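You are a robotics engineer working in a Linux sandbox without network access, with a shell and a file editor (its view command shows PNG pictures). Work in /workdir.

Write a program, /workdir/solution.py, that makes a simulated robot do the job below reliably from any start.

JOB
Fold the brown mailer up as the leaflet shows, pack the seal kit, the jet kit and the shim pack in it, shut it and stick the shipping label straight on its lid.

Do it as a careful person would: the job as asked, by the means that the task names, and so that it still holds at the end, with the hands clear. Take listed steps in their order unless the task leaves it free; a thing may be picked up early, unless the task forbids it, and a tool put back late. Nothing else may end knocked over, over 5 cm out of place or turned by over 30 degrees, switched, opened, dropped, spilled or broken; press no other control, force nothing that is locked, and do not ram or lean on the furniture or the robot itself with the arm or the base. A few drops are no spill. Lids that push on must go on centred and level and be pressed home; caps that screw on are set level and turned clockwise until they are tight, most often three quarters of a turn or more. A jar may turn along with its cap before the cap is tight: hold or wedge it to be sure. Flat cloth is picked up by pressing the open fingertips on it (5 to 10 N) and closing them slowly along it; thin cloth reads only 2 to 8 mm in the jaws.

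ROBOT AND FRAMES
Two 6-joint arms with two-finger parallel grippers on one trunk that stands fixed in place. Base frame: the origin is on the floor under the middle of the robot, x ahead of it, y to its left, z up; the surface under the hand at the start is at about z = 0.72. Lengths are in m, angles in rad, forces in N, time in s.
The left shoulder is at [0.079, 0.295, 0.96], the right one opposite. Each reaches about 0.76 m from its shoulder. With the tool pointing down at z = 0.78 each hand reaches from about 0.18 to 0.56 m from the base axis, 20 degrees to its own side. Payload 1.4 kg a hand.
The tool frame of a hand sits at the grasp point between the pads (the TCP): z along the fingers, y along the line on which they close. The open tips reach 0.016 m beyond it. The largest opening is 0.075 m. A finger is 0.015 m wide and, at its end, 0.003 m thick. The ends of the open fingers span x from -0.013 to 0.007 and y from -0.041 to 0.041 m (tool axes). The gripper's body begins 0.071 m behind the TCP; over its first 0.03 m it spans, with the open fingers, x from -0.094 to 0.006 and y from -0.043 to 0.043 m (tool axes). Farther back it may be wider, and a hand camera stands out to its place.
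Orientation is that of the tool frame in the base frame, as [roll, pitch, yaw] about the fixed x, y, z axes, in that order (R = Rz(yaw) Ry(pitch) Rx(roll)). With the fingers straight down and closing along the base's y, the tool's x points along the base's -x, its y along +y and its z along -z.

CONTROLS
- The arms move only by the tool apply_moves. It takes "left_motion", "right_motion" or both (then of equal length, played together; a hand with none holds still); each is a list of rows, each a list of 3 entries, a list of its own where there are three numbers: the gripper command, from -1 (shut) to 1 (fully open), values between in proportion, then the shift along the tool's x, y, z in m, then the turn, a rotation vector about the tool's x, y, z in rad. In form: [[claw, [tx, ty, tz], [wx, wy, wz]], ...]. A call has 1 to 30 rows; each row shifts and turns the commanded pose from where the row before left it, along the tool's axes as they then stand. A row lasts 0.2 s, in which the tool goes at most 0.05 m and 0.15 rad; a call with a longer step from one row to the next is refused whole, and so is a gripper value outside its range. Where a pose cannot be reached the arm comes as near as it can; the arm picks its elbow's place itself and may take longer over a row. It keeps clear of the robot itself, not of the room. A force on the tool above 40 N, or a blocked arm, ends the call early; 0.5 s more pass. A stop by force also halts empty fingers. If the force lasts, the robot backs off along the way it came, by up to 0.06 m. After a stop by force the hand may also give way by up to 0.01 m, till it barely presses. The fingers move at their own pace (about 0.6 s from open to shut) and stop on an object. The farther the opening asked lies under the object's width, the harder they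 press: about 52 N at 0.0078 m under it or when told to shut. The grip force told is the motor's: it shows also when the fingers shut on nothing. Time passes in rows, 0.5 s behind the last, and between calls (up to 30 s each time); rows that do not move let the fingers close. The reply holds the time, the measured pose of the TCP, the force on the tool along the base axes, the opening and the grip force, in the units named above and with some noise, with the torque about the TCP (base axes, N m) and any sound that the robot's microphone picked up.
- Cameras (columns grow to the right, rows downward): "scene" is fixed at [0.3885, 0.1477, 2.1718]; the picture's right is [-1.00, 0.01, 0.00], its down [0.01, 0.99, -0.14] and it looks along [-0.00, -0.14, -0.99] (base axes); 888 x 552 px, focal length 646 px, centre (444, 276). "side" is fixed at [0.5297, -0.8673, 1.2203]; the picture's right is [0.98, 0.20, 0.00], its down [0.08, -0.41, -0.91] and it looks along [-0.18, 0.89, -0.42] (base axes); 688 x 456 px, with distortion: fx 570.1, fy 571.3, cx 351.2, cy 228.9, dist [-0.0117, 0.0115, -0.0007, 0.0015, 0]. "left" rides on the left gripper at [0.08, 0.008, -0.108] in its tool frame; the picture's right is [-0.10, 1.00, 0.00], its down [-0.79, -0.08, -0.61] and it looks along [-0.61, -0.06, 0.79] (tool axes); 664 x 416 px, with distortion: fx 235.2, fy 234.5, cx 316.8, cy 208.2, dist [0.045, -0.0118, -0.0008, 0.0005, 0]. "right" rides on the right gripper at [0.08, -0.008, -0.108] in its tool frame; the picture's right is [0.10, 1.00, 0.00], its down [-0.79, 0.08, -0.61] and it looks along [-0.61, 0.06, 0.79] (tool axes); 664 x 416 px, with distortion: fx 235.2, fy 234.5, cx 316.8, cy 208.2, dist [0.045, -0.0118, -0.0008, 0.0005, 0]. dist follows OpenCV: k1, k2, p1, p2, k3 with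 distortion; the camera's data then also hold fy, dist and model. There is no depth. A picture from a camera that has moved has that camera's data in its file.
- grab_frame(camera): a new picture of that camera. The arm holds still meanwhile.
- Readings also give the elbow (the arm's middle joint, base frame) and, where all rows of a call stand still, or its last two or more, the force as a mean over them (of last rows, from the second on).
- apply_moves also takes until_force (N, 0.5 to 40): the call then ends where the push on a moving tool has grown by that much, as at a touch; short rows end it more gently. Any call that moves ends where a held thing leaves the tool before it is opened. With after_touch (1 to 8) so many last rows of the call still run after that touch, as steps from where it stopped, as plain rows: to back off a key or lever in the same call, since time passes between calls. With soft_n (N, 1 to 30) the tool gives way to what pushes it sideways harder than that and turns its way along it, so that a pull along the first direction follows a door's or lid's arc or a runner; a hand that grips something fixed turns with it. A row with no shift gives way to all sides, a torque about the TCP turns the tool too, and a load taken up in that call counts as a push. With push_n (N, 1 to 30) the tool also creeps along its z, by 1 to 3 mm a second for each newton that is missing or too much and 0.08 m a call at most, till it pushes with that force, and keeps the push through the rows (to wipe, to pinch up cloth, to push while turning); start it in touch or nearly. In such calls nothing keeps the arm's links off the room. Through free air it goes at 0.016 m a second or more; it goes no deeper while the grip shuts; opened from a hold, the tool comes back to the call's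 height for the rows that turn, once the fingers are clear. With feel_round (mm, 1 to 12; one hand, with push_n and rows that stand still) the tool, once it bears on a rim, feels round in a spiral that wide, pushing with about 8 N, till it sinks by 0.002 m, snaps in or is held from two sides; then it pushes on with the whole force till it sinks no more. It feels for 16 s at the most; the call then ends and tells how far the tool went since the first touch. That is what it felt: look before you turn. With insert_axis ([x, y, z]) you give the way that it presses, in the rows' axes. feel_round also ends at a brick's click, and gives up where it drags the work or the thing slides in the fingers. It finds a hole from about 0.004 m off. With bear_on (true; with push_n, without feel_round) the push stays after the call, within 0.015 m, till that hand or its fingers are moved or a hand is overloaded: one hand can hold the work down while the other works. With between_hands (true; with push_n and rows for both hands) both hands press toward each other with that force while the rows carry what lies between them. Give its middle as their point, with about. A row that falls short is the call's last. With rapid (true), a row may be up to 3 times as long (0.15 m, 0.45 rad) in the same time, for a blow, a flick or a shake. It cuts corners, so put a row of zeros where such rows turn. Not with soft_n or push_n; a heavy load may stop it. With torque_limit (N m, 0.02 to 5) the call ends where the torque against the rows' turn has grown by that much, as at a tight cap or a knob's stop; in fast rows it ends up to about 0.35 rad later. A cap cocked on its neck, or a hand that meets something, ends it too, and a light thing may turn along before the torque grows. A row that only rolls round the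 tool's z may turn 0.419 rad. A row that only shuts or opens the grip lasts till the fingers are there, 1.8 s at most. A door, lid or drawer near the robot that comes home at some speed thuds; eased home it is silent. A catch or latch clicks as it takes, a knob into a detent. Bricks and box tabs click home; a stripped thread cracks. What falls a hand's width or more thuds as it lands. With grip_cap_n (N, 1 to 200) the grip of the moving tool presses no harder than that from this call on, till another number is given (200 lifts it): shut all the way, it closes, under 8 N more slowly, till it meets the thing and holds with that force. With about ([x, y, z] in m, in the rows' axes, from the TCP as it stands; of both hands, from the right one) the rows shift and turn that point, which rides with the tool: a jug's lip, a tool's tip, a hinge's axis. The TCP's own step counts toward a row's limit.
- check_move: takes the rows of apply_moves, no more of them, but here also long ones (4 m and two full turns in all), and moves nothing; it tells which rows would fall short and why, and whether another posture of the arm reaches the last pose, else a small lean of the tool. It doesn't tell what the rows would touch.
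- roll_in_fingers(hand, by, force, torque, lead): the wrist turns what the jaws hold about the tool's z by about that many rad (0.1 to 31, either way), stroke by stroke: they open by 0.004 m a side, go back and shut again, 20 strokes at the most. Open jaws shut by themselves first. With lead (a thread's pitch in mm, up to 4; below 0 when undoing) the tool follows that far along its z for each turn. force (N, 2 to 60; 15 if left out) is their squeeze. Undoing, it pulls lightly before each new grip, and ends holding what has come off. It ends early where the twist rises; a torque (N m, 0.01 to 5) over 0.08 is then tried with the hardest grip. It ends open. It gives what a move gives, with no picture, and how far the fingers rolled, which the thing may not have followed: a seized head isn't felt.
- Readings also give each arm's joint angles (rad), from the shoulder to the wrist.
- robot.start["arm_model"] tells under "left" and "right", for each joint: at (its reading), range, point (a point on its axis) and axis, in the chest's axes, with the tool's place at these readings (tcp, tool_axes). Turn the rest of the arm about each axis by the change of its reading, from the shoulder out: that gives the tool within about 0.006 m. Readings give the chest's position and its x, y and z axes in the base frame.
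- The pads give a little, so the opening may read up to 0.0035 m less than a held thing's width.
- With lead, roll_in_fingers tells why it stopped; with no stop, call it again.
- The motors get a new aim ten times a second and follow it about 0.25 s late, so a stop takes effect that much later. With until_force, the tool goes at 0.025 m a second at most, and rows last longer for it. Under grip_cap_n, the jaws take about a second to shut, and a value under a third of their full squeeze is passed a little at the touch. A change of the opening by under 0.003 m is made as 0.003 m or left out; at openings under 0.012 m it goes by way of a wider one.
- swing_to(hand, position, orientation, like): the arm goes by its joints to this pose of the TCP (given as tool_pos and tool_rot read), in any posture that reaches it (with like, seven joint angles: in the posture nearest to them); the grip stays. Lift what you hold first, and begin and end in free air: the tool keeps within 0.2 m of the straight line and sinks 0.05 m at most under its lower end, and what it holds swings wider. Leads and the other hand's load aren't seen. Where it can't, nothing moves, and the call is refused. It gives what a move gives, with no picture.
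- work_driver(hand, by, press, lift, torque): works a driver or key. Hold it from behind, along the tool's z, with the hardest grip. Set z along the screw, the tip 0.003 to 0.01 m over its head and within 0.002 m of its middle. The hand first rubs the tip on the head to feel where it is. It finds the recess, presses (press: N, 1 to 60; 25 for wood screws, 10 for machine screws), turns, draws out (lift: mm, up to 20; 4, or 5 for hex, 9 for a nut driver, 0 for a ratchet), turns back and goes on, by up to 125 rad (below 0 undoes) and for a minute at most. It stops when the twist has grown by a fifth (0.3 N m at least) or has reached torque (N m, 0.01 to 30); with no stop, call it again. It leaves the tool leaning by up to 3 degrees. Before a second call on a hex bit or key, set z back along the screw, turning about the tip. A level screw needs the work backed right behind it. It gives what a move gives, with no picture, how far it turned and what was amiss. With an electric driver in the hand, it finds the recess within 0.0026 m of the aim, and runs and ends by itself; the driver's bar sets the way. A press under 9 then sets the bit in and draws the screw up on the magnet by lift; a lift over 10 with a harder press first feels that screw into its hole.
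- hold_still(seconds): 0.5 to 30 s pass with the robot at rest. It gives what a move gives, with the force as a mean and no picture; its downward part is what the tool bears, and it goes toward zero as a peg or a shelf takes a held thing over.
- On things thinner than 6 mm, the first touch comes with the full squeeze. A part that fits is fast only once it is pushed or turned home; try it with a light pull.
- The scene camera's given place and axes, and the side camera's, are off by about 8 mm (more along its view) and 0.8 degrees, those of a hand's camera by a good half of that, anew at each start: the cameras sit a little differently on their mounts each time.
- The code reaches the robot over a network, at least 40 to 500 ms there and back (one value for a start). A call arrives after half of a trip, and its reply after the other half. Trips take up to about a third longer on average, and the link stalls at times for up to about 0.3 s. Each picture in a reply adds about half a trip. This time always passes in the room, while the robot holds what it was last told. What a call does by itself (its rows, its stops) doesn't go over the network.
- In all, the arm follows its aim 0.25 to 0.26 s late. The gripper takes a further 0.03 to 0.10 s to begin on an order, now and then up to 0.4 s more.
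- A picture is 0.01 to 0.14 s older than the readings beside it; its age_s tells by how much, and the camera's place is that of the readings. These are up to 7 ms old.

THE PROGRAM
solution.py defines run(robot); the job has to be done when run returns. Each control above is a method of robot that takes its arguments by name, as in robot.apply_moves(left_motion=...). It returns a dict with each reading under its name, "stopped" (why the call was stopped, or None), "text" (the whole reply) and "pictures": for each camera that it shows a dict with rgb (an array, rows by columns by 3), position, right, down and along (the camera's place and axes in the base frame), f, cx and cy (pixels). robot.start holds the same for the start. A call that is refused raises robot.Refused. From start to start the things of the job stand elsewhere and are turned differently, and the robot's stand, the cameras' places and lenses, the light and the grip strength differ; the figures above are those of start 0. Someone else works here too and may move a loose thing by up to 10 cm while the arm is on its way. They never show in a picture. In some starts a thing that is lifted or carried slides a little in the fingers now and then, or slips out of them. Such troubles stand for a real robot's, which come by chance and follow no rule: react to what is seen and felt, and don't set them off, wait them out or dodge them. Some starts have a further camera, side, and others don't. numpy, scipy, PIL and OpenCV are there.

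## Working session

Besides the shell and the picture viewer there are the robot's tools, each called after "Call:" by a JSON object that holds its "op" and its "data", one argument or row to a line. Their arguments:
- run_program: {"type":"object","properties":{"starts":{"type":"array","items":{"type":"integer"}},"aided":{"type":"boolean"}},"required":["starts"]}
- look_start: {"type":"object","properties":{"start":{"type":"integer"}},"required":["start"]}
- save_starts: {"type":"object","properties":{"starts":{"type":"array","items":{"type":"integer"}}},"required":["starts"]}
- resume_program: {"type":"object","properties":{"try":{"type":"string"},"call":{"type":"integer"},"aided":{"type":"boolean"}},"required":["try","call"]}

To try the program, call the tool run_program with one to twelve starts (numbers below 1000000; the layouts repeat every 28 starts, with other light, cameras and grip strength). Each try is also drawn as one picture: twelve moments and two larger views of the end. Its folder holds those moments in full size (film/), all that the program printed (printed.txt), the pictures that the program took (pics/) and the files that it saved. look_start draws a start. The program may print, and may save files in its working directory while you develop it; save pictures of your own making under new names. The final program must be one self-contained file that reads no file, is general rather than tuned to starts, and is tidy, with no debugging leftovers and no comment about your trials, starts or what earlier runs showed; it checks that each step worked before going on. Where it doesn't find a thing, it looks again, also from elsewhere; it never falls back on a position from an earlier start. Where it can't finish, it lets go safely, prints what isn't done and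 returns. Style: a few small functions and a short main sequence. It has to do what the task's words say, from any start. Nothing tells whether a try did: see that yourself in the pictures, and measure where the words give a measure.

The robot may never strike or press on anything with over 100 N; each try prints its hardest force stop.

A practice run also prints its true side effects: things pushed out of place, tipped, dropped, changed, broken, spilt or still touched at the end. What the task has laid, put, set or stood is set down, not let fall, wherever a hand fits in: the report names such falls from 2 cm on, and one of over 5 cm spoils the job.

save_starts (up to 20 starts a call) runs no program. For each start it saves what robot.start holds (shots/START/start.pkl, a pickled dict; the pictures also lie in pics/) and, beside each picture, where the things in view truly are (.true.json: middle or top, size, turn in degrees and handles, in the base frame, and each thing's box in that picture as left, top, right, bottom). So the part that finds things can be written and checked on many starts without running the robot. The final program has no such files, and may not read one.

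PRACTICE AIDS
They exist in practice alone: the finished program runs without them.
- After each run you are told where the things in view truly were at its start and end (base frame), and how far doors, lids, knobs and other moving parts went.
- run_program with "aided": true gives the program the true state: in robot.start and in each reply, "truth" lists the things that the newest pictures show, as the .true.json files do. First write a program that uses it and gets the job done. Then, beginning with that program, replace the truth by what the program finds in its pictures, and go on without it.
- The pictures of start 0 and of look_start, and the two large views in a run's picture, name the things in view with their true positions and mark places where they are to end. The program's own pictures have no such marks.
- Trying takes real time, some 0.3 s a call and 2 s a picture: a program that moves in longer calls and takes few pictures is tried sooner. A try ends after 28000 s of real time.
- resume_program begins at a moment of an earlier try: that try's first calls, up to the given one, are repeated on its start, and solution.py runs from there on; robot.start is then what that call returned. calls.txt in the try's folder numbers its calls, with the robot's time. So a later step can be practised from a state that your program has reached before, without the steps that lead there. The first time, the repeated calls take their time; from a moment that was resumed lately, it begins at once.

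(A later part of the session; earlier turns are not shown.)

```bash
cd /workdir; cat src/c_see.py src/d_find.py
```

```text
# ---------------------------------------------------------------- seeing

GREEN = np.float32([107, 140, 118])         # pictures are balanced so that the table has this colour


class View:
    """A picture, freed of distortion, with its camera. A hand's camera is placed by its arm's readings."""

    def __init__(self, picture, name, arm=None, q=None):
        self.name, self.arm = name, arm
        self.lens = np.array([[picture['f'], 0, picture['cx'] - .5],
                              [0, picture.get('fy', picture['f']), picture['cy'] - .5], [0, 0, 1]])
        rgb = np.ascontiguousarray(picture['rgb'])
        if 'dist' in picture:
            rgb = cv2.undistort(rgb, self.lens, np.array(picture['dist']))
        rgb = cv2.GaussianBlur(rgb.astype(np.float32), (0, 0), .6) + 10
        table = rgb[(rgb[..., 0] < .9 * rgb[..., 1]) & (rgb[..., 2] < rgb[..., 1])][::7]
        self.rgb = rgb * GREEN / np.median(table, 0) if len(table) > 200 else rgb
        self.tint = np.log(self.rgb[..., 0] / self.rgb[..., 1])
        self.shade = np.log(self.rgb[..., 0])
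        self.warmth = np.log(self.rgb[..., 1] / self.rgb[..., 2])
        self.card = np.clip((self.tint - .04) / .05, 0, 1) - np.clip((-.08 - self.tint) / .08, 0, 1)
        self.p = np.array(picture['position'])
        self.R = np.array([picture[k] for k in ('right', 'down', 'along')]).T
        if arm:
            p, R = arm.chain(q)[:2]
            self.p, self.R, self.q = R.T @ (self.p - p) - TIP * Z, R.T @ self.R, q + arm.sag(q)

    def aim(self, state):
        """Set the camera's true pose from the corrections in state."""
        fix = corrections(state, self.name)
        T = turn(np.radians(fix[3:6]))
        if self.arm:
            p, R = self.arm.chain(self.q + np.radians(fix[6:12]))[:2]
            self.eye, self.axes = fix[:3] + p + R @ (TIP * Z + T @ (self.p + fix[12:])), R @ T @ self.R
        else:
            self.eye, self.axes = fix[:3] + self.p, T @ self.R
        return self

    def rays(self, pixels):
        return np.c_[pixels, np.ones(len(pixels))] @ np.linalg.inv(self.lens).T @ self.axes.T

    def project(self, points):
        d = (points - self.eye) @ self.axes
        return np.clip(d[..., :2] / np.maximum(d[..., 2:], .005), -9, 9) * self.lens[[0, 1], [0, 1]] + self.lens[:2, 2]

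    def mask(self, polygons):
        return fill(self.tint.shape, [self.project(polygon) for polygon in polygons])

    def crop(self, table, limbs):
        """Grey out what lies off the table, and what the arms hide. A limb is a line of points."""
        keep = cv2.dilate(self.mask([np.c_[table[:, 0], np.full(len(table), TABLE)]]), np.ones((41, 41)))
        cv2.polylines(keep, [np.round(self.project(limb)).astype(np.int32) for limb in limbs], False, 0, 50)
        for image in self.rgb, self.tint, self.warmth, self.card:
            image[keep == 0] = 0
        return self


def corrections(state, name):
    """Of a camera: shift (3) and turn (3); of a hand's also its arm's joint offsets (6) and its mount's shift (3)."""
    return np.array([state.get((name, i), 0) for i in range(15)])


def fill(shape, polygons):
    mask = np.zeros(shape, np.float32)
    for polygon in polygons:
        cv2.fillPoly(mask, [np.round(polygon * 16).astype(np.int32)], 1, cv2.LINE_8, 4)
    return mask


def sample(image, pixels):
    return cv2.remap(image, pixels.astype(np.float32), None, cv2.INTER_LINEAR)


def search(view, image, polygons, pose, span, yaws, cell=.004, height=0., border=0):
    """The pose within span of this one at which the polygons cover the most of image, and their mean cover.

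    With a border (in cells), what lies in that band around them counts against the pose.
    """
    def flat(points):
        return (view.eye + (points - view.eye) * (view.eye[2] - TABLE - height) / (view.eye[2] - points[:, 2:]))[:, :2]
    shapes = [[(flat(place(p, (*pose[:2], yaw))) - pose[:2]) / cell for p in polygons] for yaw in yaws]
    r, n = int(max(np.abs(p).max() for shape in shapes for p in shape)) + border + 2, int(span / cell)
    steps = np.arange(-r - n, r + n + 1) * cell
    grid = np.stack(np.broadcast_arrays(pose[0] + steps, pose[1] + steps[:, None], TABLE + height), -1)
    top, best = sample(image, view.project(grid)), (-np.inf,)
    for yaw, shape in zip(yaws, shapes):
        mask = fill((2 * r + 1,) * 2, [p + r for p in shape])
        disc = cv2.getStructuringElement(cv2.MORPH_ELLIPSE, (2 * border + 1,) * 2)
        _, score, _, (i, j) = cv2.minMaxLoc(cv2.matchTemplate(top, 2 * mask - cv2.dilate(mask, disc), cv2.TM_CCORR))
        best = max(best, (score, score / mask.sum(), pose[0] + (i - n) * cell, pose[1] + (j - n) * cell, yaw))
    return np.array(best[2:]), best[1]


def mount_shift(views):
    """How far a hand's camera sits from its nominal place, told by where its pictures show the open fingertips."""
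    view, apexes, pixels = views[0], np.array([(.0053, -.0397, 0), (.0053, .0397, 0)]), []
    view.eye, view.axes = view.p, view.R
    for column, row in np.round(view.project(apexes)).astype(int):
        light = np.max([v.rgb[row - 24:row + 28, column - 24:column + 25, 1] for v in views], 0)
        low, high = np.percentile(light, [3, 60])
        dark = np.clip(1.5 - 2 * (light - low) / (high - low), 0, 1)
        width = dark.sum(1)
        above = np.flatnonzero(width[:-5] < 2)
        if not len(above) or width[above[-1] + 1] < 2:
            return np.zeros(3)
        i = above[-1]
        pixels.append((column - 24 + np.average(np.arange(49), weights=dark[i + 1:i + 5].sum(0)),
                       row - 24 + i + (2 - width[i]) / (width[i + 1] - width[i])))
    across = np.vstack([np.cross(ray, np.eye(3)) for ray in view.rays(np.array(pixels))])
    return np.linalg.lstsq(across, (across * np.repeat(apexes - view.p, 3, 0)).sum(1), rcond=None)[0]


def pose_of(state):
    return np.array([state['x'], state['y'], state['yaw']])


def rim_points(state, shift=0):
    R, t = map(np.array, zip(*panel_frames(state).values()))
    return place(np.einsum('nij,nj->ni', R[RIM_PANEL], RIM_POINT + shift) + t[RIM_PANEL], pose_of(state))


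def silhouette(view, state):
    return view.mask([place(outline, pose_of(state)) for outline in outlines(state)])


def edges(view, state, reach):
    """Where the picture shows the mailer's silhouette against the green table, within reach pixels of the model.

    Gives the numbers of the rim points found, their normals in the picture and their places along them.
    """
    a = view.aim(state).project(rim_points(state))
    way, out, up = (view.project(rim_points(state, shift)) - a
                    for shift in (RIM_WAY * .001, np.cross(RIM_WAY, Z) * .001, Z * HALF))
    normal = way[:, ::-1] * [1, -1] / (np.linalg.norm(way, axis=1)[:, None] + 1e-9)
    normal *= np.sign((normal * out).sum(1))[:, None]
    edge = a + normal * np.abs((normal * up).sum(1))[:, None]
    free = sample(silhouette(view, state), (edge + normal * 2.5)[:, None])[:, 0] < .1
    steps = np.arange(-reach - 4, reach + 4.1, .5)
    tint = sample(view.tint, edge[:, None] + normal[:, None] * steps[:, None])
    windows = np.lib.stride_tricks.sliding_window_view(tint, 17, 1)
    inside, outside = windows[..., :5].mean(-1), windows[..., -5:].mean(-1)
    drop = windows[..., 6:8].mean(-1) - windows[..., 9:11].mean(-1)
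    drop = np.where((inside > .06) & (outside < -.12), drop / (1 + .5 * np.abs(steps[8:-8]) / reach), 0)
    i = np.flatnonzero(free & (drop.max(1) > .05))
    j = drop[i].argmax(1)
    share = np.clip((windows[i, j, 4:13] - outside[i, j, None]) / (inside - outside)[i, j, None], 0, 1)
    return i, normal[i], (a[i] * normal[i]).sum(1) + steps[j + 4] + (share.sum(1) - .5) / 2


def fit(views, state, spread, reaches):
    """Adjust the entries of state named in spread (their likely errors) till the model's edges lie on the pictures'.

    Gives the new state and how many edge points agree with it in each view.
    """
    keys, sigma, first, x = list(spread), np.array(list(spread.values())), dict(state), np.zeros(len(spread))

    def moved(x):
        return {**first, **{key: first.get(key, 0) + change for key, change in zip(keys, x * sigma)}}

    def misses(x):
        state = moved(x)
        points = rim_points(state)
        return [(view.aim(state).project(points[i]) * normal).sum(1) - seen for view, (i, normal, seen) in zip(views, found)]

    for reach in reaches:
        found = [edges(view, moved(x), reach) for view in views]
        miss = np.concatenate(misses(x))
        J = np.array([np.concatenate(misses(x + step * .01)) - miss for step in np.eye(len(x))]).T / .01
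        change = np.zeros(len(x))
        for width in np.array([.6, .4, .25, .2, .2]) * reach:
            weighted = J.T / (1 + ((miss + J @ change) / width) ** 2) / 6
            change = -np.linalg.solve(weighted @ J + np.eye(len(x)), weighted @ miss + x)
        x = x + change
    return moved(x), [int((np.abs(miss) < 1.5).sum()) for miss in misses(x)]


# ---------------------------------------------------------------- the other things

def block(length, width, z0, z1, v=0.):
    """The top and the sides of a block whose length lies along its own x."""
    low, top = (rectangle(-length / 2, length / 2, v - width / 2, v + width / 2, z) for z in (z0, z1))
    return [top] + [np.array([low[i - 1], low[i], top[i], top[i - 1]]) for i in range(4)]


KITS = {'seal kit': (.09, .052), 'jet kit': (.085, .05), 'shim pack': (.075, .045)}     # length, width
KIT_HEIGHT, PLANK, RAIL = .016, .012, .059
BOARD = block(.24, .13, 0, PLANK) + block(.24, .012, 0, .028, RAIL)
FEEDER = rectangle(-.022, .097, -.06, .06)  # seen from the label, whose x points into the feeder
FEEDER_TOP = .075


def colour(view, thing):
    """How much each pixel looks like that thing, from 0 to 1."""
    light = view.rgb.min(-1) / GREEN[1]
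    return np.clip({'jet kit': (view.tint - .45) * 5, 'seal kit': (-.37 - view.tint) * 8,
                    'shim pack': np.minimum(view.warmth - view.tint - .45, view.tint + .2) * 5,
                    'label': np.minimum((light - 1.15) * 4, (.32 - np.abs(view.warmth)) * 10)}[thing], 0, 1)


def locate(view, image, polygons, near, span, yaws, height, border=2):
    """A coarse and then a fine search. Gives the pose and its mean cover."""
    pose, _ = search(view, image, polygons, near, span, yaws, .004, height, border)
    return search(view, image, polygons, pose, .008, pose[2] + np.arange(-6, 6.1), .001, height, 2 * border)


def find_kit(view, kit, near, span, floor=PLANK):
    shape = block(*KITS[kit], floor, floor + KIT_HEIGHT)
    pose, cover = locate(view, colour(view, kit), shape, near, span, np.arange(-90, 90, 6), floor + KIT_HEIGHT)
    return pose if cover > .3 else None


def find_board(view, state, near, span):
    mailer = cv2.dilate(view.mask([place(outline, pose_of(state)) for outline in outlines(state)]), np.ones((7, 7)))
    wood = np.maximum(view.card, 0) * (1 - mailer)
    wood = cv2.morphologyEx(np.maximum(wood, colour(view, 'seal kit')), cv2.MORPH_CLOSE, np.ones((9, 9))) + np.minimum(view.card, 0)
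    pose, cover = locate(view, wood, BOARD, near, span, near[2] + np.arange(-40, 41, 4), PLANK)
    return pose if cover > .5 else None


def board_under_kits(view, state):
    """The kits lie in a row on the board; seen from the jet kit towards the seal kit, the rail is on the left."""
    kits = [find_kit(view, kit, (.5, .3, 0), .3) for kit in KITS]
    if any(kit is None for kit in kits):
        return None
    row = kits[0] - kits[1]
    return find_board(view, state, np.array([*np.median(kits, 0)[:2], np.degrees(np.arctan2(row[1], row[0]))]), .08)


def find_label(view, near, span, swing, height=FEEDER_TOP, least=.6, length=.09):
    """The label within span and swing of that pose. Its print counts as paper; card and table count against it."""
    white = cv2.morphologyEx(colour(view, 'label'), cv2.MORPH_CLOSE, np.ones((5, 5)))
    shape = [rectangle(-.045, length - .045, -.03, .03, height)]
    pose, cover = locate(view, white - (1 - white) * np.abs(view.card), shape, near, span, near[2] + np.arange(-swing, swing, 6), height, 4)
    return pose if cover > least else None


def table_outline(view):
    """The convex outline of the green top."""
    grid = np.stack(np.broadcast_arrays(np.arange(.05, .8, .005), np.arange(-.9, .9, .005)[:, None], TABLE), -1)
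    green = (sample(view.tint, view.project(grid)) < -.14).astype(np.uint8)
    _, parts, stats, _ = cv2.connectedComponentsWithStats(cv2.morphologyEx(green, cv2.MORPH_OPEN, np.ones((5, 5))))
    return cv2.convexHull(grid[(parts > 0) & (stats[parts, cv2.CC_STAT_AREA] > 600)][:, :2].astype(np.float32))


def rim_of(outline, pose):
    return place(np.linspace(outline, np.roll(outline, 1, 0), 7).reshape(-1, 3), pose).T[:2]


def feeder_side(label):
    """The y up to which the feeder is in the way of the folding."""
    x, y = rim_of(FEEDER, label)
    return (y - np.maximum(x - .5, 0)).max()


def parking(board, line, table):
    """The nearest pose at which the board is on the table, clear of the folding, and has its kits within reach."""
    def fault(pose):
        x, y = rim_of(BOARD[0], pose)
        kits = place([(u, -.01, 0) for u in (-.08, 0, .08)], pose)[:, :2] - shoulder(-1)
        radius = np.linalg.norm(kits, axis=1)
        reach = .475 + .1 * np.abs(kits @ [-sin(pose[2]), cos(pose[2])]) / radius
        inset = min(cv2.pointPolygonTest(table, corner[:2], True) for corner in place(BOARD[0], pose))
        return np.maximum([np.minimum(line + .31 - y, .5 - x).max(), (line + .2 - y).max(), (radius - reach).max(),
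                           .2 + .1 * abs(sin(pose[2])) - kits[:, 0].min(), -.02 - inset,
                           (x.max() - .61) * (pose != board).any()], 0).sum()
    moves = np.mgrid[-.22:.07:.02, -.04:.25:.02, -60:61:15].reshape(3, -1).T.round(3)
    return board + min(moves, key=lambda move: 20 * fault(board + move) + np.linalg.norm(move * [1, 1, .002]))
```

```bash
cd /workdir; cat src/e_bot.py src/f_prepare.py
```

```text
# ---------------------------------------------------------------- the robot

POSE_SPREAD = {'x': .02, 'y': .02, 'yaw': 4}


def spread_of(name, sigmas):
    return {(name, i): sigma for i, sigma in enumerate(sigmas)}


def angles(name, low, high):
    return [{name: angle} for angle in range(low, high + 1, 5)]


class Bot:
    """The robot, and what it knows: state holds the mailer's pose, its creases' angles and the cameras' corrections."""

    def __init__(self, robot):
        self.robot, self.reply = robot, robot.start
        self.arms = {s: Arm(robot.start, name) for s, name in HAND.items()}
        self.state = {'x': .33, 'y': 0, 'yaw': SQUARE, **dict.fromkeys(PANELS, 0)}
        self.things = {}                    # the poses of the board, the kits and the label
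        self.table = self.line = self.board_home = None
        self.busy, self.last = 1, {}        # the hand that moved last, and where each was last sent
        self.clicks = 0                     # how many have been heard

    @property
    def pose(self):
        return pose_of(self.state)

    def go(self, ways, poses=(), **options):
        """Move the hands through their waypoints together. These are in the mailer's frame, or in the hand's of poses."""
        self.busy = next(iter(ways))
        self.play({s: [way.seen_from(dict(poses).get(s, self.pose)) for way in ways[s]] for s in ways}, options)

    def play(self, ways, options):
        """The same in the base frame. It goes on after a stop that only tells that card slid out from between open fingers."""
        plans = {s: self.arms[s].plan(ways[s]) for s in ways}
        n = max(map(len, plans.values()))
        plans = {s: plan + plan[-1:] * (n - len(plan)) for s, plan in plans.items()}
        self.last.update({s: ways[s][-1:] for s in ways})
        for i in range(0, n, 30):
            rows = {HAND[s] + '_motion': self.arms[s].rows(plan[i:i + 30]) for s, plan in plans.items()}
            self.reply = self.robot.apply_moves(**rows, **options)
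            self.clicks += self.reply['text'].count('click')
            if self.reply['stopped'] or 'short' in self.reply['text']:
                reason = self.reply['stopped'] or 'a move fell short'
                self.stay()
                slip = re.search(r'row (\d+) \((\w+) hand\): the held thing left', reason)
                rest = slip and {**self.last, **{s: ways[s][plans[s][min(i + int(slip[1]), n - 1)][-1]:] for s in ways}}
                if slip and rest[1 if slip[2] == 'right' else -1][0].gap:
                    return self.play(rest, options)
                raise Upset(reason)

    def stay(self):
        """A stop changes both arms' commands: tell them to stay just where they are, so that these are known again."""
        for arm in self.arms.values():
            position, orientation, joints = (self.reply[f'{arm.name}_{key}'] for key in ('tool_pos', 'tool_rot', 'joint angles'))
            arm.reset(self.reply)
            with suppress(self.robot.Refused):
                self.reply = self.robot.swing_to(hand=arm.name, position=position, orientation=orientation, like=joints)

    def move(self, s, ways, pose=None, cap=None):
        """Move one hand; cap limits its squeeze from here on."""
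        self.go({s: ways}, {} if pose is None else {s: pose}, **({'grip_cap_n': cap} if cap else {}))

    def reaches(self, s, way):
        way = way.seen_from(self.pose)
        return self.arms[s].solve(way.tip, way.R, self.arms[s].q, 1) is not None

    def can(self, s, ways, pose):
        """Whether the hand could go through these waypoints."""
        arm = self.arms[s]
        try:
            plan = arm.plan([replace(way, give=2).seen_from(pose) for way in ways])
        except Upset:
            return False
        commands = [arm.told] + [row[1] for row in plan[::-(len(plan) // 30 + 1)][::-1]]
        rows = [[2 * arm.gap / OPEN - 1] + [part.tolist() for part in arm.step(*pair)] for pair in zip(commands, commands[1:])]
        return 'short' not in self.robot.check_move(**{HAND[s] + '_motion': rows})['text']

    def width(self, s):
        return self.reply[HAND[s] + '_grip_width']

    def felt(self, s, finger=None):
        """Where the readings put the fingertips, or the finger on that side, in the mailer's frame."""
        arm, (origin, axes) = self.arms[s], frame(self.pose)
        tip, R = arm.tip(arm.read(self.reply))
        tip, y = axes.T @ (tip - origin), axes.T @ R[:, 1]
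        return tip if finger is None else tip + y * np.sign(y @ finger) * self.width(s) / 2

    def here(self, s, shift=(0, 0, 0), pose=None, **options):
        """A waypoint where the hand was last sent, without its push."""
        arm, (origin, axes) = self.arms[s], frame(self.pose if pose is None else pose)
        tip, R = arm.tip(arm.q)
        return at(axes.T @ (tip - origin) + shift, axes.T @ R, **{'gap': arm.gap, **options})

    def rise(self, s, z=.14, pose=None):
        """Waypoints that ease the hand's push and lift it to at least this height."""
        here = self.here(s, pose=pose, rows=2, give=FREE)
        return [here] * bool(self.arms[s].force.any()) + [here.shifted(Z * max(z - here.tip[2], 0), rows=1)]

    def back_off(self):
        """Let go of everything, draw the fingers out the way they point and lift both hands."""
        for s in self.busy, -self.busy:
            here = self.here(s, rows=3, give=FREE)
            opened = replace(here, gap=min(1.5 * self.width(s) + .02, OPEN))
            with suppress(Upset):
                self.move(s, [here, opened, opened.shifted(-.07 * here.R[:, 2], pace=.015)], cap=200)
            with suppress(Upset):
                self.move(s, self.rise(s, .17))

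    def view(self, s=None):
        """A new picture from that hand's camera, or from the scene camera."""
        name, arm = HAND.get(s, 'scene'), self.arms.get(s)
        picture = self.robot.grab_frame(camera=name)['pictures'][name]
        return View(picture, name, arm, arm and arm.read(self.reply)).aim(self.state)

    def travel(self, spots):
        """Take the hands to these waypoints of the base frame, keeping as high as the start or the end."""
        ways = {s: self.rise(s, spot.tip[2], WORLD) for s, spot in spots.items()}
        for s, spot in spots.items():
            spot = replace(spot, give=FREE)
            ways[s] += [spot.shifted((ways[s][-1].tip - spot.tip) * Z), replace(spot, rows=2)]
        self.go(ways, dict.fromkeys(spots, WORLD))

    def stand_back(self, sides, x, y, z=.17):
        """Take these hands to where their cameras see that place from either side."""
        self.travel({s: at((np.clip(x, .31, .43), np.clip(y - s * .22, -.33, .33), z), rz(SQUARE) @ along(s, 35, 0, 10), .05)
                     for s in sides})

    def look(self, *choices, sides=(1, -1)):
        """Stand back and measure the mailer's pose, and the creases in choices (each a list of ways they may stand)."""
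        for ahead, z, span in (0, .17, .12), (-.03, .22, .25):
            self.stand_back(sides, self.state['x'] + ahead, self.state['y'], z)
            state = track([self.view()] + [self.view(s) for s in sides], self.state, choices, span)
            if state:
                self.state = state
                return
        raise GiveUp('the mailer is not to be seen')

    def until(self, done, act, choices, what, tries=3):
        """Act and look, till the look shows that it is done."""
        for _ in range(tries):
            if done():
                return
            try:
                act()
            except Upset:
                self.back_off()
            self.look(*choices)
            if self.state['base']:
                self.move(1, [at((.165, .02, z), across(1, 10, 10), 0, pace=pace) for z, pace in ((.12, .035), (.004, .008), (.12, .02))])
                self.look(*choices)
        if not done():
            raise GiveUp(what)


def track(views, state, choices, span):
    """The state that fits these pictures, the first of them the scene camera's; None if the mailer isn't in them."""
    def score(guess):
        return sum(likeness(view, guess) for view in views) - .1 * sum(abs(guess[name] - state[name]) for name in PANELS)

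    def choose(guess):
        for choice in choices:
            guess = max(({**guess, **folds} for folds in choice), key=score)
        return guess

    def settle(guess):
        pose, _ = search(views[0], views[0].card, outlines(guess), expected, span, expected[2] + np.arange(-30, 31, 3), border=3)
        guess, _ = fit(views, {**guess, **dict(zip(POSE_SPREAD, pose))}, POSE_SPREAD, (12, 8, 5))
        return fit(views, choose(choose(guess)), {**POSE_SPREAD, **loose, **creases}, (8, 5, 3, 3))

    expected, creases = pose_of(state), {name: 8 for choice in choices for name in choice[0]}
    loose = {key: sigma for view in views for key, sigma in spread_of(view.name, [.0007] * 3 + [.15] * 3).items()}
    guesses = [{**state, 'base': 0}, choose({**state, 'base': 0})]
    if 20 < guesses[1]['back wall'] < 60:
        guesses.append({**guesses[1], 'base': guesses[1]['back wall']})
    new, agreeing = max(map(settle, guesses), key=lambda result: score(result[0]))
    return {key: state[key] if key in loose else new[key] for key in state} if sum(agreeing) > 40 else None


def likeness(view, state):
    """How much card, less how much table, the model covers in a picture; card counts less where a panel's shade is uneven."""
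    card, shade = view.aim(state).card[::2, ::2], view.shade[::2, ::2]
    card = card - np.maximum(card, 0) * np.clip((.23 - view.warmth[::2, ::2]) * 30, 0, 1.5)     # pale wood is no card
    numbers = np.zeros(card.shape, np.uint8)
    panels = sorted((place(outline, pose_of(state)) for outline in outlines(state)), key=lambda p: -np.linalg.norm(p.mean(0) - view.eye))
    for i, panel in enumerate(panels):
        cv2.fillPoly(numbers, [np.round(view.project(panel) * 8).astype(np.int32)], i + 1, cv2.LINE_8, 4)
    covered = numbers > 0
    card, shade, numbers = card[covered], shade[covered], numbers[covered]
    weight = np.maximum(card, 0)
    means = np.bincount(numbers, weight * shade) / (np.bincount(numbers, weight) + 1e-6)
    return (card - weight * np.minimum(((shade - means[numbers]) / .5) ** 2, 1)).sum()
# ---------------------------------------------------------------- making ready

def calibrate(bot):
    """Find the blank, and from pictures of it learn where the cameras and the fingertips truly are."""
    views = []
    for u, v, z, R in [(.25, 0, .17, lambda s: along(s, 20)), (.15, 0, .11, lambda s: across(s, 0, 35)),
                       (.18, .12, .12, lambda s: across(s, 0, 20)), (.14, .12, .2, lambda s: along(s, 35, 0, 45)),
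                       (.14, .05, .22, lambda s: along(s, 40, 30))]:
        centre = (np.clip(bot.state['x'], .33, .38), np.clip(bot.state['y'], -.08, .02), SQUARE)
        bot.go({s: [at((s * u, v, z), R(s)), at((s * u, v, z), R(s), rows=2)] for s in HAND}, dict.fromkeys(HAND, centre))
        if not views:
            views.append(bot.view())
            pose, _ = search(views[0], views[0].card, outlines({}), (.4, -.05, 0), .3, np.arange(-180, 180, 3), .005, border=3)
            bot.state.update(zip(POSE_SPREAD, pose))
        views += [bot.view(s) for s in HAND]
    state, spread = bot.state, {**POSE_SPREAD, **spread_of('scene', [.01] * 3 + [.8] * 3)}
    for name in HAND.values():
        mount = mount_shift([view for view in views if view.name == name])
        state.update(spread_of(name, [0] * 7 + [-1, .9, 0, 0, 0, *mount]))
        spread.update(spread_of(name, [.004, .004, .002, .4, .4, .4, .6, .4, .5, 2, 2, 4]))
    bot.state, agreeing = fit(views, state, spread, (30, 30, 20, 12, 8, 5, 3, 3))
    for arm in bot.arms.values():
        fix = corrections(bot.state, arm.name)
        arm.shift, arm.offset = fix[:3], np.radians(fix[6:12])
    bot.table = table_outline(views[0].aim(bot.state))
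    return min(agreeing) > 25


def survey(bot, *names):
    """Find these things from above, with the arms out of the way; what is hidden is sought with the arms elsewhere."""
    missing = list(names)
    for x, u in (.26, .11), (.22, .48), (.33, .25):
        bot.travel({s: at((x, -s * u, .25), rz(SQUARE) @ across(s, 10, 10), .05) for s in HAND})
        view = bot.view()
        bot.table = cv2.convexHull(np.vstack([bot.table, table_outline(view)]))
        view.crop(bot.table, [np.vstack([arm.chain(arm.q)[2], arm.tip(arm.q)[0]]) for arm in bot.arms.values()])
        for name in list(missing):
            if name == 'label':
                pose = find_label(view, (.5, -.38, 0), .25, 90, least=.85)
            elif name == 'board':
                pose = board_under_kits(view, bot.state) if bot.board_home is None else find_board(view, bot.state, bot.things[name], .2)
            else:
                pose = find_kit(view, name, (.45, .2, 0), .4)
            if pose is not None:
                bot.things[name] = pose
                missing.remove(name)
        if not missing:
            return
    raise GiveUp(f'the {missing[0]} is not to be seen')


def size_up(bot):
    if not (calibrate(bot) or calibrate(bot)):
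        raise GiveUp('the blank is not to be seen')
    survey(bot, 'label', 'board')
    bot.line = np.clip(feeder_side(bot.things['label']) + .31, -.04, .09)


def near(pose, target, distance, angle):
    return np.linalg.norm(pose[:2] - target[:2]) < distance and abs(wrap(pose[2] - target[2])) < angle


def path(pose, target, n=6):
    return np.linspace(pose, [*target[:2], pose[2] + wrap(target[2] - pose[2])], n)


def rail_grip(pose, end, sign, z=.017, gap=0, **options):
    """The left hand at the board's rail, towards that end of it, leaning as far as its reach asks."""
    tip = place((end * .04, RAIL, z), pose) - TABLE * Z
    ray, direction = tip[:2] - shoulder(-1), pose[2] + 90 - sign * 90
    lean = np.interp(np.linalg.norm(ray), [.4, .56], [6, 35])
    ahead = ray @ [cos(direction), sin(direction)] / np.linalg.norm(ray)
    return at(tip, heading(direction, lean * np.clip(3 * ahead, -.5, 1)), gap, **options)


def slide_board(bot, target):
    """Take the board by its rail and slide it there."""
    def ways(end, sign):
        poses = path(bot.things['board'], target)
        over, down = (rail_grip(poses[0], end, sign, z, .036, pace=pace) for z, pace in ((.11, .035), (.017, .015)))
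        return [[over, replace(over, rows=2)], [down, replace(down, rows=3), replace(down, gap=0, rows=5)],
                [rail_grip(pose, end, sign, pace=.015) for pose in [*poses, poses[-1], poses[-1]]],
                [rail_grip(poses[-1], end, sign, z, .036, rows=3) for z in (.017, .12)]]

    def radius(end):
        return np.linalg.norm(rail_grip(bot.things['board'], end, 1).tip[:2] - shoulder(-1))

    outward = 1 if cos(path(bot.things['board'], target, 3)[1, 2] + 10) > 0 else -1
    options = [(end, sign) for sign in (outward, -outward) for end in sorted((1, -1), key=radius)]
    bot.move(-1, bot.rise(-1))
    option = next((option for option in options if bot.can(-1, sum(ways(*option), []), WORLD)), None)
    if option is None:
        raise GiveUp('the board is out of reach')
    bot.move(-1, ways(*option)[0], WORLD)
    seen = find_board(bot.view(-1), bot.state, bot.things['board'], .03)
    if seen is None or not near(seen, bot.things['board'], .015, 6):
        raise Upset('the board is not where it was')
    bot.things['board'] = seen
    _, grip, slide, leave = ways(*option)
    bot.move(-1, grip, WORLD, cap=30)
    if not .006 < bot.width(-1) < .018:
        raise Upset('missed the rail')
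    if bot.board_home is None:
        bot.board_home = seen
    bot.things['board'] = target
    bot.move(-1, slide, WORLD)
    pull = np.zeros(3)
    for _ in range(4):
        lag = (slide[-1].tip - place(bot.felt(-1), bot.pose)) * [1, 1, 0]
        if np.linalg.norm(lag) > .006:
            pull += 170 * lag
            bot.move(-1, [replace(slide[-1], force=pull.copy(), rows=3)], WORLD)
    bot.move(-1, [replace(slide[-1], rows=2)] + leave, WORLD, cap=200)


def bring_board(bot, target, distance, angle):
    for tries_left in range(4, -1, -1):
        if near(bot.things['board'], target, distance, angle):
            return
        if not tries_left:
            raise GiveUp('the board does not move')
        try:
            slide_board(bot, target)
        except Upset:
            bot.back_off()
        survey(bot, 'board')


def park_board(bot):
    bring_board(bot, parking(bot.things['board'], bot.line, bot.table), .018, 8)
    bot.look()


def put_board_back(bot):
    if bot.board_home is not None:
        x, y = rim_of(BOARD[0], bot.board_home)
        room = (y + np.maximum(x - .49, 0) * 5).min() - .135
        if room < bot.state['y']:
            bring_mailer(bot, bot.state['x'], room - .005)
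        survey(bot, 'board')
        bring_board(bot, bot.board_home, .02, 10)


def drag(bot, target):
    """Press two closed grippers on the blank, or on the shut box, and slide it there."""
    def stance(s, pose, z=0., **options):
        tip = place(points[s] + z * Z, pose) - TABLE * Z
        out, front = np.interp(s * tip[1], [-.05, .15], [10, 25]), np.interp(tip[0], [.3, .52], [0, 28])
        return at(tip, rz(SQUARE) @ across(s, out, front), 0, **options)

    poses = path(bot.pose, target, 4)
    x, y, yaw = bot.pose
    if bot.state['lid'] > 45:
        points = {s: (s * .085, 0, LID_TOP) for s in HAND}
    elif bot.state['back wall'] > 5:
        points = {s: (s * .145, 0, .003) for s in HAND}
    else:
        points = {s: rz(-yaw) @ (max(.04, .31 - x), -s * .11 - y / 4, .003) for s in HAND}
    ways = {s: bot.rise(s, .12, WORLD) + [stance(s, poses[0], .09), stance(s, poses[0], .012), stance(s, poses[0], pace=.01),
                                          stance(s, poses[0], force=-10 * Z)] for s in HAND}
    bot.go(ways, dict.fromkeys(HAND, WORLD))
    bot.state.update(zip(POSE_SPREAD, poses[-1]))
    pulls, poses = dict.fromkeys(HAND, 0), [*poses[1:], poses[-1]]
    for _ in range(4):
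        lags = {s: rz(target[2]) @ (points[s] - bot.felt(s)) * [1, 1, 0] for s in HAND}
        lags = {s: lag * (np.linalg.norm(lag) > .004) for s, lag in lags.items()}
        if not np.any(list(lags.values())):
            break
        pulls = {s: .8 * pulls[s] + 4 * lag / (np.linalg.norm(lag) + .006) for s, lag in lags.items()}
        bot.go({s: [stance(s, pose, force=pulls[s] - 10 * Z, rows=3, pace=.015) for pose in poses] for s in HAND},
               dict.fromkeys(HAND, WORLD))
        poses = poses[-1:]


def bring_mailer(bot, x, y=None):
    target = np.array([x, bot.line if y is None else y, SQUARE])
    bot.until(lambda: near(bot.pose, target, .012, 3.5), lambda: drag(bot, target), [], 'the mailer does not move', 7)


def table_front(bot):
    return next(x for x in np.arange(.05, .4, .004) if cv2.pointPolygonTest(bot.table, (x, bot.line), False) > 0)
```

```bash
cd /workdir; cat src/g_fold.py
```

```text
# ---------------------------------------------------------------- folding

def press(bot, s, u, v, R, gap, force):
    """Hold the blank down with the fingertips."""
    bot.move(s, bot.rise(s, .12) + [at((u, v, .12), R, gap), at((u, v, .018), R, gap), at((u, v, .003), R, gap, pace=.01),
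                                    at((u, v, .003), R, gap, force=-force * Z)])


def straddle(bot, s, hinge, out, length, top, cap=12):
    """Raise a flap that lies flat: one finger bears on its crease, the other grips its edge, and the hand tips over."""
    gap, push = min(OPEN, length + .012), .012

    def lean(angle):
        aside = max(0, -angle) * slant
        return across(s, angle, aside) if out[0] else along(s, aside, angle)

    def outer(d, z, angle=7, **options):
        return at(hinge + out * d + Z * z, lean(angle), gap, out, **options)

    def inner(angle, **options):
        return at(hinge + out * (length - gap - push) + Z * .0027, lean(angle), gap, -out, **options)

    for slant in .35, .5, .65, .8, .95:
        if bot.reaches(s, inner(-top).shifted(-.012 * out + .015 * Z)):
            break
    bot.move(s, bot.rise(s, .1) + [outer(length + .008, .08), outer(length + .008, .012),
                                   outer(length + .008, -.001, force=-2 * Z, pace=.008)])
    for force in np.arange(3, 13, 1.5):
        bot.move(s, [outer(length - push, -.001, force=-2 * Z - force * out, rows=2)])
        slid = length - (bot.felt(s, out) - hinge) @ out
        if slid > .003:
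            break
    hinge = hinge - slid * out
    seated = inner(2, force=-19 * Z - 2 * out, rows=3)
    seated.contact *= .3
    try:
        bot.move(s, [seated, replace(seated, gap=gap - .005)], cap=cap)
        tipped = inner(-top, force=-19 * Z, grip=.79 * length)     # shut any further, the jaws would fold the flap too far
        bot.move(s, [inner(a, force=-19 * Z - out, grip=gap - .008) for a in (2, -4)] +
                 [inner(-10, force=-19 * Z, grip=tipped.gap), tipped, replace(tipped, rows=2)])
        bot.move(s, [inner(-top, force=-8 * Z, grip=OPEN, rows=2), inner(-top, grip=OPEN)], cap=200)
    except Upset:
        bot.move(s, [bot.here(s, gap=OPEN, rows=2)], cap=200)
    bot.move(s, [bot.here(s, .015 * Z), outer(length + .006, .06, 5, grip=OPEN)])


def bend_inner_wall(bot, s):
    name = HAND[s] + ' inner wall'

    def act():
        straddle(bot, s, np.array([s * .181, 0, 0]), s * U, .0695 * cos(bot.state[name] * .8), 36)
        bot.state[name] += 11

    bot.until(lambda: bot.state[name] > 17, act, [angles(name, 0, 60)], f'the {name} does not lift', 5)


def fold_over(bot, s, hinge, out, length, lean):
    """Get a finger under a lifted ear, and sweep the ear right over and flat."""
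    def finger(d, z, angle, gap=OPEN, **options):
        return at(hinge + out * d + Z * z, lean(angle), gap, out, **options)

    def push(a):
        return 3.2 * (Z * cos(a) - out * sin(a))

    def arc(a, angle=10, gap=.038, share=1., **options):
        r = length - .022
        return finger(r * cos(a) + HALF * sin(a), HALF + r * sin(a) - HALF * cos(a), angle, gap, force=share * push(a), **options)

    bot.move(s, [finger(length + .008, .1, 25), finger(length + .008, .03, 25), finger(length + .006, .005, 30),
                 finger(length - .016, .006, 30, pace=.012, force=.5 * push(60)),
                 finger(length * cos(40) - .013, length * sin(40) - .018, 30, pace=.012, force=.8 * push(50)),
                 arc(60, 25, .05, pace=.012), arc(85, 15, pace=.015, rows=2)])
    bot.move(s, [arc(a) for a in (100, 115, 130)])
    bot.move(s, [arc(145), arc(160), arc(178, share=1.8, rows=4)])
    bot.move(s, [arc(165, share=.5, rows=2), arc(140, share=.3), finger(-.022, .1, 10, .038)])


def fold_back_ear(bot, s):
    name, hinge = HAND[s] + ' back ear', np.array([s * .1, .09, 0])

    def act():
        if bot.state[name] < 9:
            straddle(bot, s, hinge, s * U, .058, 40, 10)
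            bot.state[name] += 12
        else:
            press(bot, -s, -s * .06, .06, along(-s, 22), OPEN, 20)
            fold_over(bot, s, hinge, s * U, .058, lambda a: across(s, a, max(0, a - 5) * .8))
            bot.state[name] = 92

    bot.until(lambda: bot.state[name] > 72, act, [angles(name, 0, 130)], f'the {name} does not fold', 6)


def ear_grip(s, wall, front, gap=0, down=0, inward=0, **options):
    """The hand at a back ear, with the back wall at that angle."""
    tip = np.array([s * .099, .0615, HALF]) + .054 * (V * cos(wall + 45) + Z * sin(wall + 45))
    return at(tip, across(s, 0, front), gap, force=-down * Z - s * inward * U, **options)


def take_ear(bot, s, wall, front, aside=0):
    opened = ear_grip(s, wall, front, .06).shifted(s * aside * U)
    over = opened.shifted(.05 * Z - .01 * V, R=across(s, 0, front + 8))
    bot.move(s, bot.rise(s) + [over.shifted(.02 * Z), over, opened, replace(opened, rows=2), ear_grip(s, wall, front, rows=4)], cap=200)
    if not .001 < bot.width(s) < .006:
        raise Upset('missed the ear')


def turn_wall(s, start, end, front):
    return [ear_grip(s, a, front + a - start + 4 * min(1, (a - start) / 10), down=4) for a in np.linspace(start, end, 6)]


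def leave_ear(bot, s):
    bot.move(s, [bot.here(s, gap=.03, rows=3), bot.here(s, (s * .01, -.03, .05), gap=.03)])


def front_wall_x(bot):
    """Where the blank must lie for a finger to reach the table in front of it."""
    return max(.4, table_front(bot) + .16)


def rolling_y(bot):
    """Nearer to the robot the feeder is less in the way, and the blank lies more to the middle."""
    return min(bot.line, max(.02, bot.line - .038))


def crease_back_wall(bot):
    """Stand the back wall up by its ears, hand over hand, so that it stays part of the way up, and slide the blank on."""
    def act():
        take_ear(bot, 1, bot.state['back wall'], -6)
        bot.move(1, turn_wall(1, bot.state['back wall'], 48, -6))
        bot.state['back wall'] = 46
        take_ear(bot, -1, 46, 4, .012)
        bot.state.update(zip(POSE_SPREAD, (front_wall_x(bot), bot.line, SQUARE)))
        bot.go({s: [ear_grip(s, 47, front, down=1, rows=rows) for rows in (8, 2)] for s, front in ((1, 45), (-1, 5))})
        leave_ear(bot, 1)
        bot.move(-1, turn_wall(-1, 46, 90, 4))
        bot.move(1, bot.rise(1) + [at((.2, .02, .14), across(1, 15, 15), .06)])
        bot.move(-1, [ear_grip(-1, a, a - 42, down=4) for a in (80, 70, 60, 50)])
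        leave_ear(bot, -1)
        bot.state['back wall'] = 39

    choices = [angles('back wall', 0, 70)] + [angles(side + ' back ear', 60, 120) for side in HAND.values()]
    bot.until(lambda: bot.state['back wall'] > 27, act, choices, 'the back wall does not rise')


def pinch(name, folds, u, v, toward, back, gap=0, z=0, **options):
    """The jaws about a panel at (u, v) of the flat blank; the fingers point toward, the hand's back points back."""
    R, t = panel_frames(folds)[name]
    return at(t + R @ [u, v, z], R @ np.c_[-back, np.cross(back, toward), toward], gap, **options)


def overfold_front_wall(bot, s):
    """Pinch the lifted front wall, turn it inwards and press it down on the base, so that it springs back to upright."""
    def grip(a, gap=0, lag=0, **options):
        way = pinch('front wall', {'front wall': a}, s * .03, -.1175, V * cos(15) - s * U * sin(15), -s * U * cos(15) - V * sin(15))
        return at(way.tip, rx(lag) @ way.R, gap, -V * sin(a) - Z * cos(a), **options)

    def bear(a, lean, force, back=0, gap=.032, **options):
        return at(on_panel('front wall', {'front wall': a}, s * .03, -.1175, -HALF), rx(41 - lean) @ grip(131).R, gap, -V,
                  force=-force * Z + back * V, **options)

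    start = max(bot.state['front wall'], 58)
    if bot.state['front wall'] < 50:
        bot.move(s, bot.rise(s) + [at((s * .03, v, z), grip(58).R, .05, -V, pace=pace)
                                   for v, z, pace in ((-.142, .06, .035), (-.135, .013, .02), (-.118, .011, .008))])
        bot.move(s, [grip(a, lag=a - 58, rows=2) for a in (30, 45, 58)] + [grip(58, rows=2, force=-4 * Z)])
    else:
        opened = replace(grip(start), gap=.04)
        bot.move(s, bot.rise(s) + [opened.shifted(.05 * Z), opened, replace(opened, rows=3), grip(start, rows=4)])
    if not .001 < bot.width(s) < .007:
        raise Upset('missed the front wall')
    bot.move(s, [grip(a, force=-5 * Z) for a in np.linspace(start, 90, 4)[1:]])
    pulled = grip(90, force=-2 * Z - 2 * V, pace=.02)
    bot.move(s, [pulled, replace(pulled, rows=2)], (max(.345, table_front(bot) + .085), rolling_y(bot), bot.state['yaw']))
    x, y, _ = place(bot.felt(s) - grip(90).tip, bot.pose)
    bot.state.update({'x': x, 'y': y, 'front wall': 129})
    bot.move(s, [grip(a, force=-6 * Z) for a in (90, 100, 110, 120, 131, 131)])
    bot.look(sides=(-s,))
    press(bot, -s, -s * .117, .036, across(-s, 0, 18), OPEN, 20)
    bot.state.update({'front wall': 92, 'left front ear': -40, 'right front ear': -40})
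    bot.move(s, [bear(131, 41, 6, 3.5, 0, rows=2), bear(133, 41, 6, 4, .01, rows=2), bear(136, 38, 7, 4.5, .02, rows=2)])
    bot.move(s, [bear(139, 28, 9, 4.5), bear(141, 10, 14, 5)])
    bot.move(s, [bear(146, 8, 24, 5, rows=2), bear(150, 8, 32, 4, rows=2), bear(152, 8, 32, 3, rows=10)])
    for a in 160, 168:
        bot.move(s, [bear(a, 8, 30, 2, rows=15)])
    bot.move(s, [bear(165, 8, 12, 1, rows=2), bear(150, 8, 4, 1), bear(130, 8, 2, 1), bear(110, 5, 1, 1), bear(92, 0, 0),
                 bear(84, 0, 0, 0, .05), at((s * .03, -.0615, .13), bear(88, 0, 0).R, .05)])


def fold_front_wall(bot):
    def act():
        if bot.state['front wall'] > 16:
            if bot.state['x'] < .428:
                bring_mailer(bot, .442)
            return overfold_front_wall(bot, s)
        if not front_wall_x(bot) - .014 < bot.state['x'] < .445:
            bring_mailer(bot, front_wall_x(bot))
        straddle(bot, s, np.array([s * .04, -.0615, 0]), -V, .071 - bot.state['front wall'] / 4000, 38)
        bot.state['front wall'] += 11

    s = 1 if bot.line < .01 else -1
    choices = [angles('front wall', 0, 120), [{side + ' front ear': a for side in HAND.values()} for a in range(-70, 11, 10)]]
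    bot.until(lambda: bot.state['front wall'] > 87, act, choices, 'the front wall does not stay up', 7)


def fold_front_ear(bot, s):
    name = HAND[s] + ' front ear'

    def grip(a, gap=0, depth=.018, r=.038, **options):
        wall = np.interp(a, [24, 50], [bot.state['front wall'], min(bot.state['front wall'], 87)])
        return pinch(name, {'front wall': wall, name: a}, s * (.1 + r), depth - .13, V, s * U, gap, **options)

    def act():
        press(bot, -s, -s * .155, 0, across(-s, 0, 10), .03, 12)
        start = max(bot.state[name], 24)
        if bot.state[name] < 0:
            bot.move(s, [grip(20, OPEN, depth, .014, z=-.028, pace=pace) for depth, pace in ((-.06, .035), (.018, .02))])
            bot.move(s, [grip(20, .06, z=-.004), grip(24, rows=4)])
        else:
            bot.move(s, [grip(start, .06, -.06), grip(start, .06), grip(start, .06, rows=3), grip(start, rows=4)])
        if not .001 < bot.width(s) < .007:
            raise Upset('missed the ear')
        bot.move(s, [grip(a, force=-1.5 * Z) for a in np.linspace(start, 165, 11)] + [grip(165, rows=8)])
        bot.move(s, [grip(a) for a in np.linspace(165, 95, 5)] + [grip(95, .03, rows=3), grip(95, .03, -.05)])
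        bot.state[name] = 91

    bot.until(lambda: bot.state[name] > 70, act, [angles(name, -70, 125), angles('front wall', 75, 100)], f'the {name} does not fold')


def side_folds(s, outer, top, inner):
    return {f'{HAND[s]} {name}': a for name, a in (('outer wall', outer), ('wall top', top), ('inner wall', inner))}


def roll_finger(s, outer, bend, lean, gap, r=.029, normal=3, tangent=0):
    """The inner finger on the inner wall's outside, r from its crease, while the side is rolled up."""
    top, slope, share = np.interp(bend, [0, 55, 140, 180], [0, 14, 95, 90]), outer + bend, np.clip((outer - 15) / 60, 0, 1)
    tip = on_panel(HAND[s] + ' inner wall', side_folds(s, outer, top, bend - top), s * (.181 + r), -.015 + .023 * share, -HALF)
    force = normal * (Z * cos(slope) - s * U * sin(slope)) + tangent * (Z * sin(slope) + s * U * cos(slope))
    return at(tip + s * U * .003 * np.clip((180 - slope) / 60, 0, 1), across(s, lean, 25 + 14 * share), gap, -s * U,
              force=force, pace=.014)


def clamp(s, gap, force=0, z=.015, v=.022, **options):
    return at((s * .102, v, z), across(s, -4, 40), gap, force=-force * Z, palm=.09, **options)


def roll_side(bot, s, holder, anchor):
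    """Scoop the side up and roll its inner wall over the ears. holder(wall, push) gives the other hand's waypoint."""
    def scoop(u, z, **options):
        return at((s * u, -.015, z), across(s, 42, 25), 0, **options)

    inward = -s * U
    bot.go({s: [scoop(.2635, .1), scoop(.2655, .014), scoop(.2635, .006, rows=2), scoop(.2385, .006, pace=.012),
                scoop(.218, .013, pace=.01, force=1.5 * Z + 2 * inward), scoop(.2, .025, pace=.01, force=2 * Z + 2 * inward)],
            -s: [holder(85, 0)] * 3 + [holder(85, 2)]}, {-s: anchor})
    for wall, push, stages in [
            (85, 3, [(15, 48, 38, 0), (25, 44, 34, 0), (35, 42, 30, 0), (50, 42, 25, 0), (65, 40, 20, 0), (78, 42, 15, .03, .026)]),
            (86, 4, [(88, 55, 10, .05, .026, 4), (90, 75, 8, .06, .028, 5, 1)]),
            (88, 4, [(90, 95, 6, .065, .034, 5, 1), (90, 115, 4, .065, .042, 5, 1)]),
            (89, 0, [(90, 130, 2, .06, .046, 4), (90, 145, 0, .05, .05, 4)]),
            (89, 0, [(90, 160, -2, .035, .052, 3), (90, 172, -4, .02, .052, 1)])]:
        bot.go({s: [roll_finger(s, *stage) for stage in stages], -s: [holder(wall, push)]}, {-s: anchor})
    bot.state.update({**side_folds(s, 90, 85, 95), 'back wall': 90, 'front wall': 90})
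    bot.move(s, [clamp(s, .02, 0, .02, rows=2), clamp(s, 0, 0, .02, rows=6)], cap=25)
    if not .006 < bot.width(s) < .02:
        raise Upset('the inner wall did not go in')


def latch_side(bot, s):
    """Close the jaws just so far that the inner wall's tabs stand over their slots, and press with the palm till they click."""
    clicks = bot.clicks
    bot.move(s, [clamp(s, .015, 0, .02, rows=3), clamp(s, .015, rows=2), clamp(s, .015, 10, rows=3), clamp(s, .015, 16, rows=3)], cap=30)
    for gap, force in zip([.012, .0105, .009, .013, .011, .01, .008, .012, .0105, .009, .007, .011], np.linspace(20, 31, 12)):
        if bot.clicks == clicks:
            with suppress(Upset):
                bot.move(s, [clamp(s, .016, 8, rows=3), clamp(s, gap, 8, rows=4), clamp(s, gap, force, rows=5), clamp(s, gap, force, rows=4)])
    bot.move(s, [clamp(s, .015, 16, rows=2), clamp(s, .015, 24, rows=2), clamp(s, .015, 24, rows=5)])
    bot.move(s, [clamp(s, .015, rows=3), clamp(s, .03, rows=3), clamp(s, .03, 0, .1, -.02)], cap=200)


def side_choices(s):
    return [[side_folds(s, *folds) for folds in [(90, 85, 95), (0, 0, 20), (15, 5, 30), (35, 20, 45), (50, 40, 60), (70, 55, 80)]],
            angles('back wall', 30, 95)]


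def side_stands(bot, s):
    outer = bot.state[HAND[s] + ' outer wall']
    if 25 < outer < 80:
        raise GiveUp(f'the {HAND[s]} side has sprung open')
    return outer >= 80 and bot.state['back wall'] > 80


def fold_left_side(bot):
    """The right hand holds the back wall up by its right ear while the left hand rolls the left side."""
    def act():
        anchor, start = bot.pose, bot.state['back wall']
        take_ear(bot, 1, start, start - 41)
        bot.move(1, turn_wall(1, start, 82, start - 41))
        bot.state['back wall'] = 83
        bot.look(angles('back wall', 70, 95), sides=(-1,))
        roll_side(bot, -1, lambda wall, push: ear_grip(1, wall, wall - 38, down=4, inward=push, rows=3), anchor)
        bot.move(1, [ear_grip(1, 90, 53, down=11, rows=3)], anchor)
        latch_side(bot, -1)
        bot.move(1, [ear_grip(1, 89, 51, .03, rows=3), ear_grip(1, 89, 51, .03).shifted((0, -.03, .08))], anchor)

    bot.until(lambda: side_stands(bot, -1), act, side_choices(-1), 'the left side does not lock')


def wall_grip(gap=0, z=.035, **options):
    return at((-.101, .005, z), across(-1, -3, 32), gap, **options)


def take_wall(bot):
    bot.move(-1, bot.rise(-1) + [wall_grip(.04, .11), wall_grip(.04), wall_grip(.04, rows=2), wall_grip(rows=5)], cap=10)
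    if not .005 < bot.width(-1) < .016:
        raise Upset('missed the side wall')


def carry_box(bot, target):
    """Slide the box, which the left hand holds by its side wall."""
    poses = path(bot.pose, target, 3)
    if not near(poses[0], target, .008, 2):
        ways = [wall_grip(force=-1.5 * Z, pace=.012, rows=2).seen_from(pose) for pose in [*poses, poses[-1]]]
        bot.state.update(zip(POSE_SPREAD, poses[-1]))
        bot.move(-1, [way.shifted(-TABLE * Z) for way in ways], WORLD)


def leave_wall(bot, pose=None):
    bot.move(-1, [wall_grip(rows=2), wall_grip(.04, rows=3), wall_grip(.04, .11)], pose, cap=200)


def fold_right_side(bot):
    """The left hand holds the finished side, clear of the feeder, while the right hand rolls the right side."""
    def act():
        take_wall(bot)
        x, y = rim_of(FEEDER, bot.things['label'])
        carry_box(bot, np.array([.395, max(bot.line, (y + np.interp(x, [.43, .46, .5, .7], [.44, .38, .38, .18])).max()), SQUARE]))
        anchor = bot.pose
        bot.move(-1, [wall_grip(force=-8 * Z)])
        bot.look(sides=(1,))
        roll_side(bot, 1, lambda wall, push: wall_grip(force=-8 * Z + .6 * push * U, rows=3), anchor)
        nearer = V * min(0, -bot.state['y'])  # an arm that is stretched out cannot press hard
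        bot.move(-1, [wall_grip(force=-2 * Z)], anchor)
        bot.state['y'], anchor = bot.state['y'] + nearer[1], anchor + nearer
        bot.go({s: [way, replace(way, rows=3)] for s, way in
                ((1, clamp(1, 0, 0, .02, pace=.012)), (-1, wall_grip(force=-2 * Z, pace=.012)))}, {-1: anchor})
        bot.move(-1, [wall_grip(force=-8 * Z)], anchor)
        latch_side(bot, 1)
        leave_wall(bot, anchor)

    bot.until(lambda: side_stands(bot, 1), act, side_choices(1), 'the right side does not lock')


def bring_box(bot):
    """Stand the box where both hands reach it well."""
    target = np.array([.415, 0, SQUARE])

    def act():
        bot.stand_back([1], *target[:2])
        take_wall(bot)
        carry_box(bot, target)
        leave_wall(bot)

    bot.until(lambda: near(bot.pose, target, .012, 4), act, [angles('lid', -20, 20)], 'the box does not move')
```

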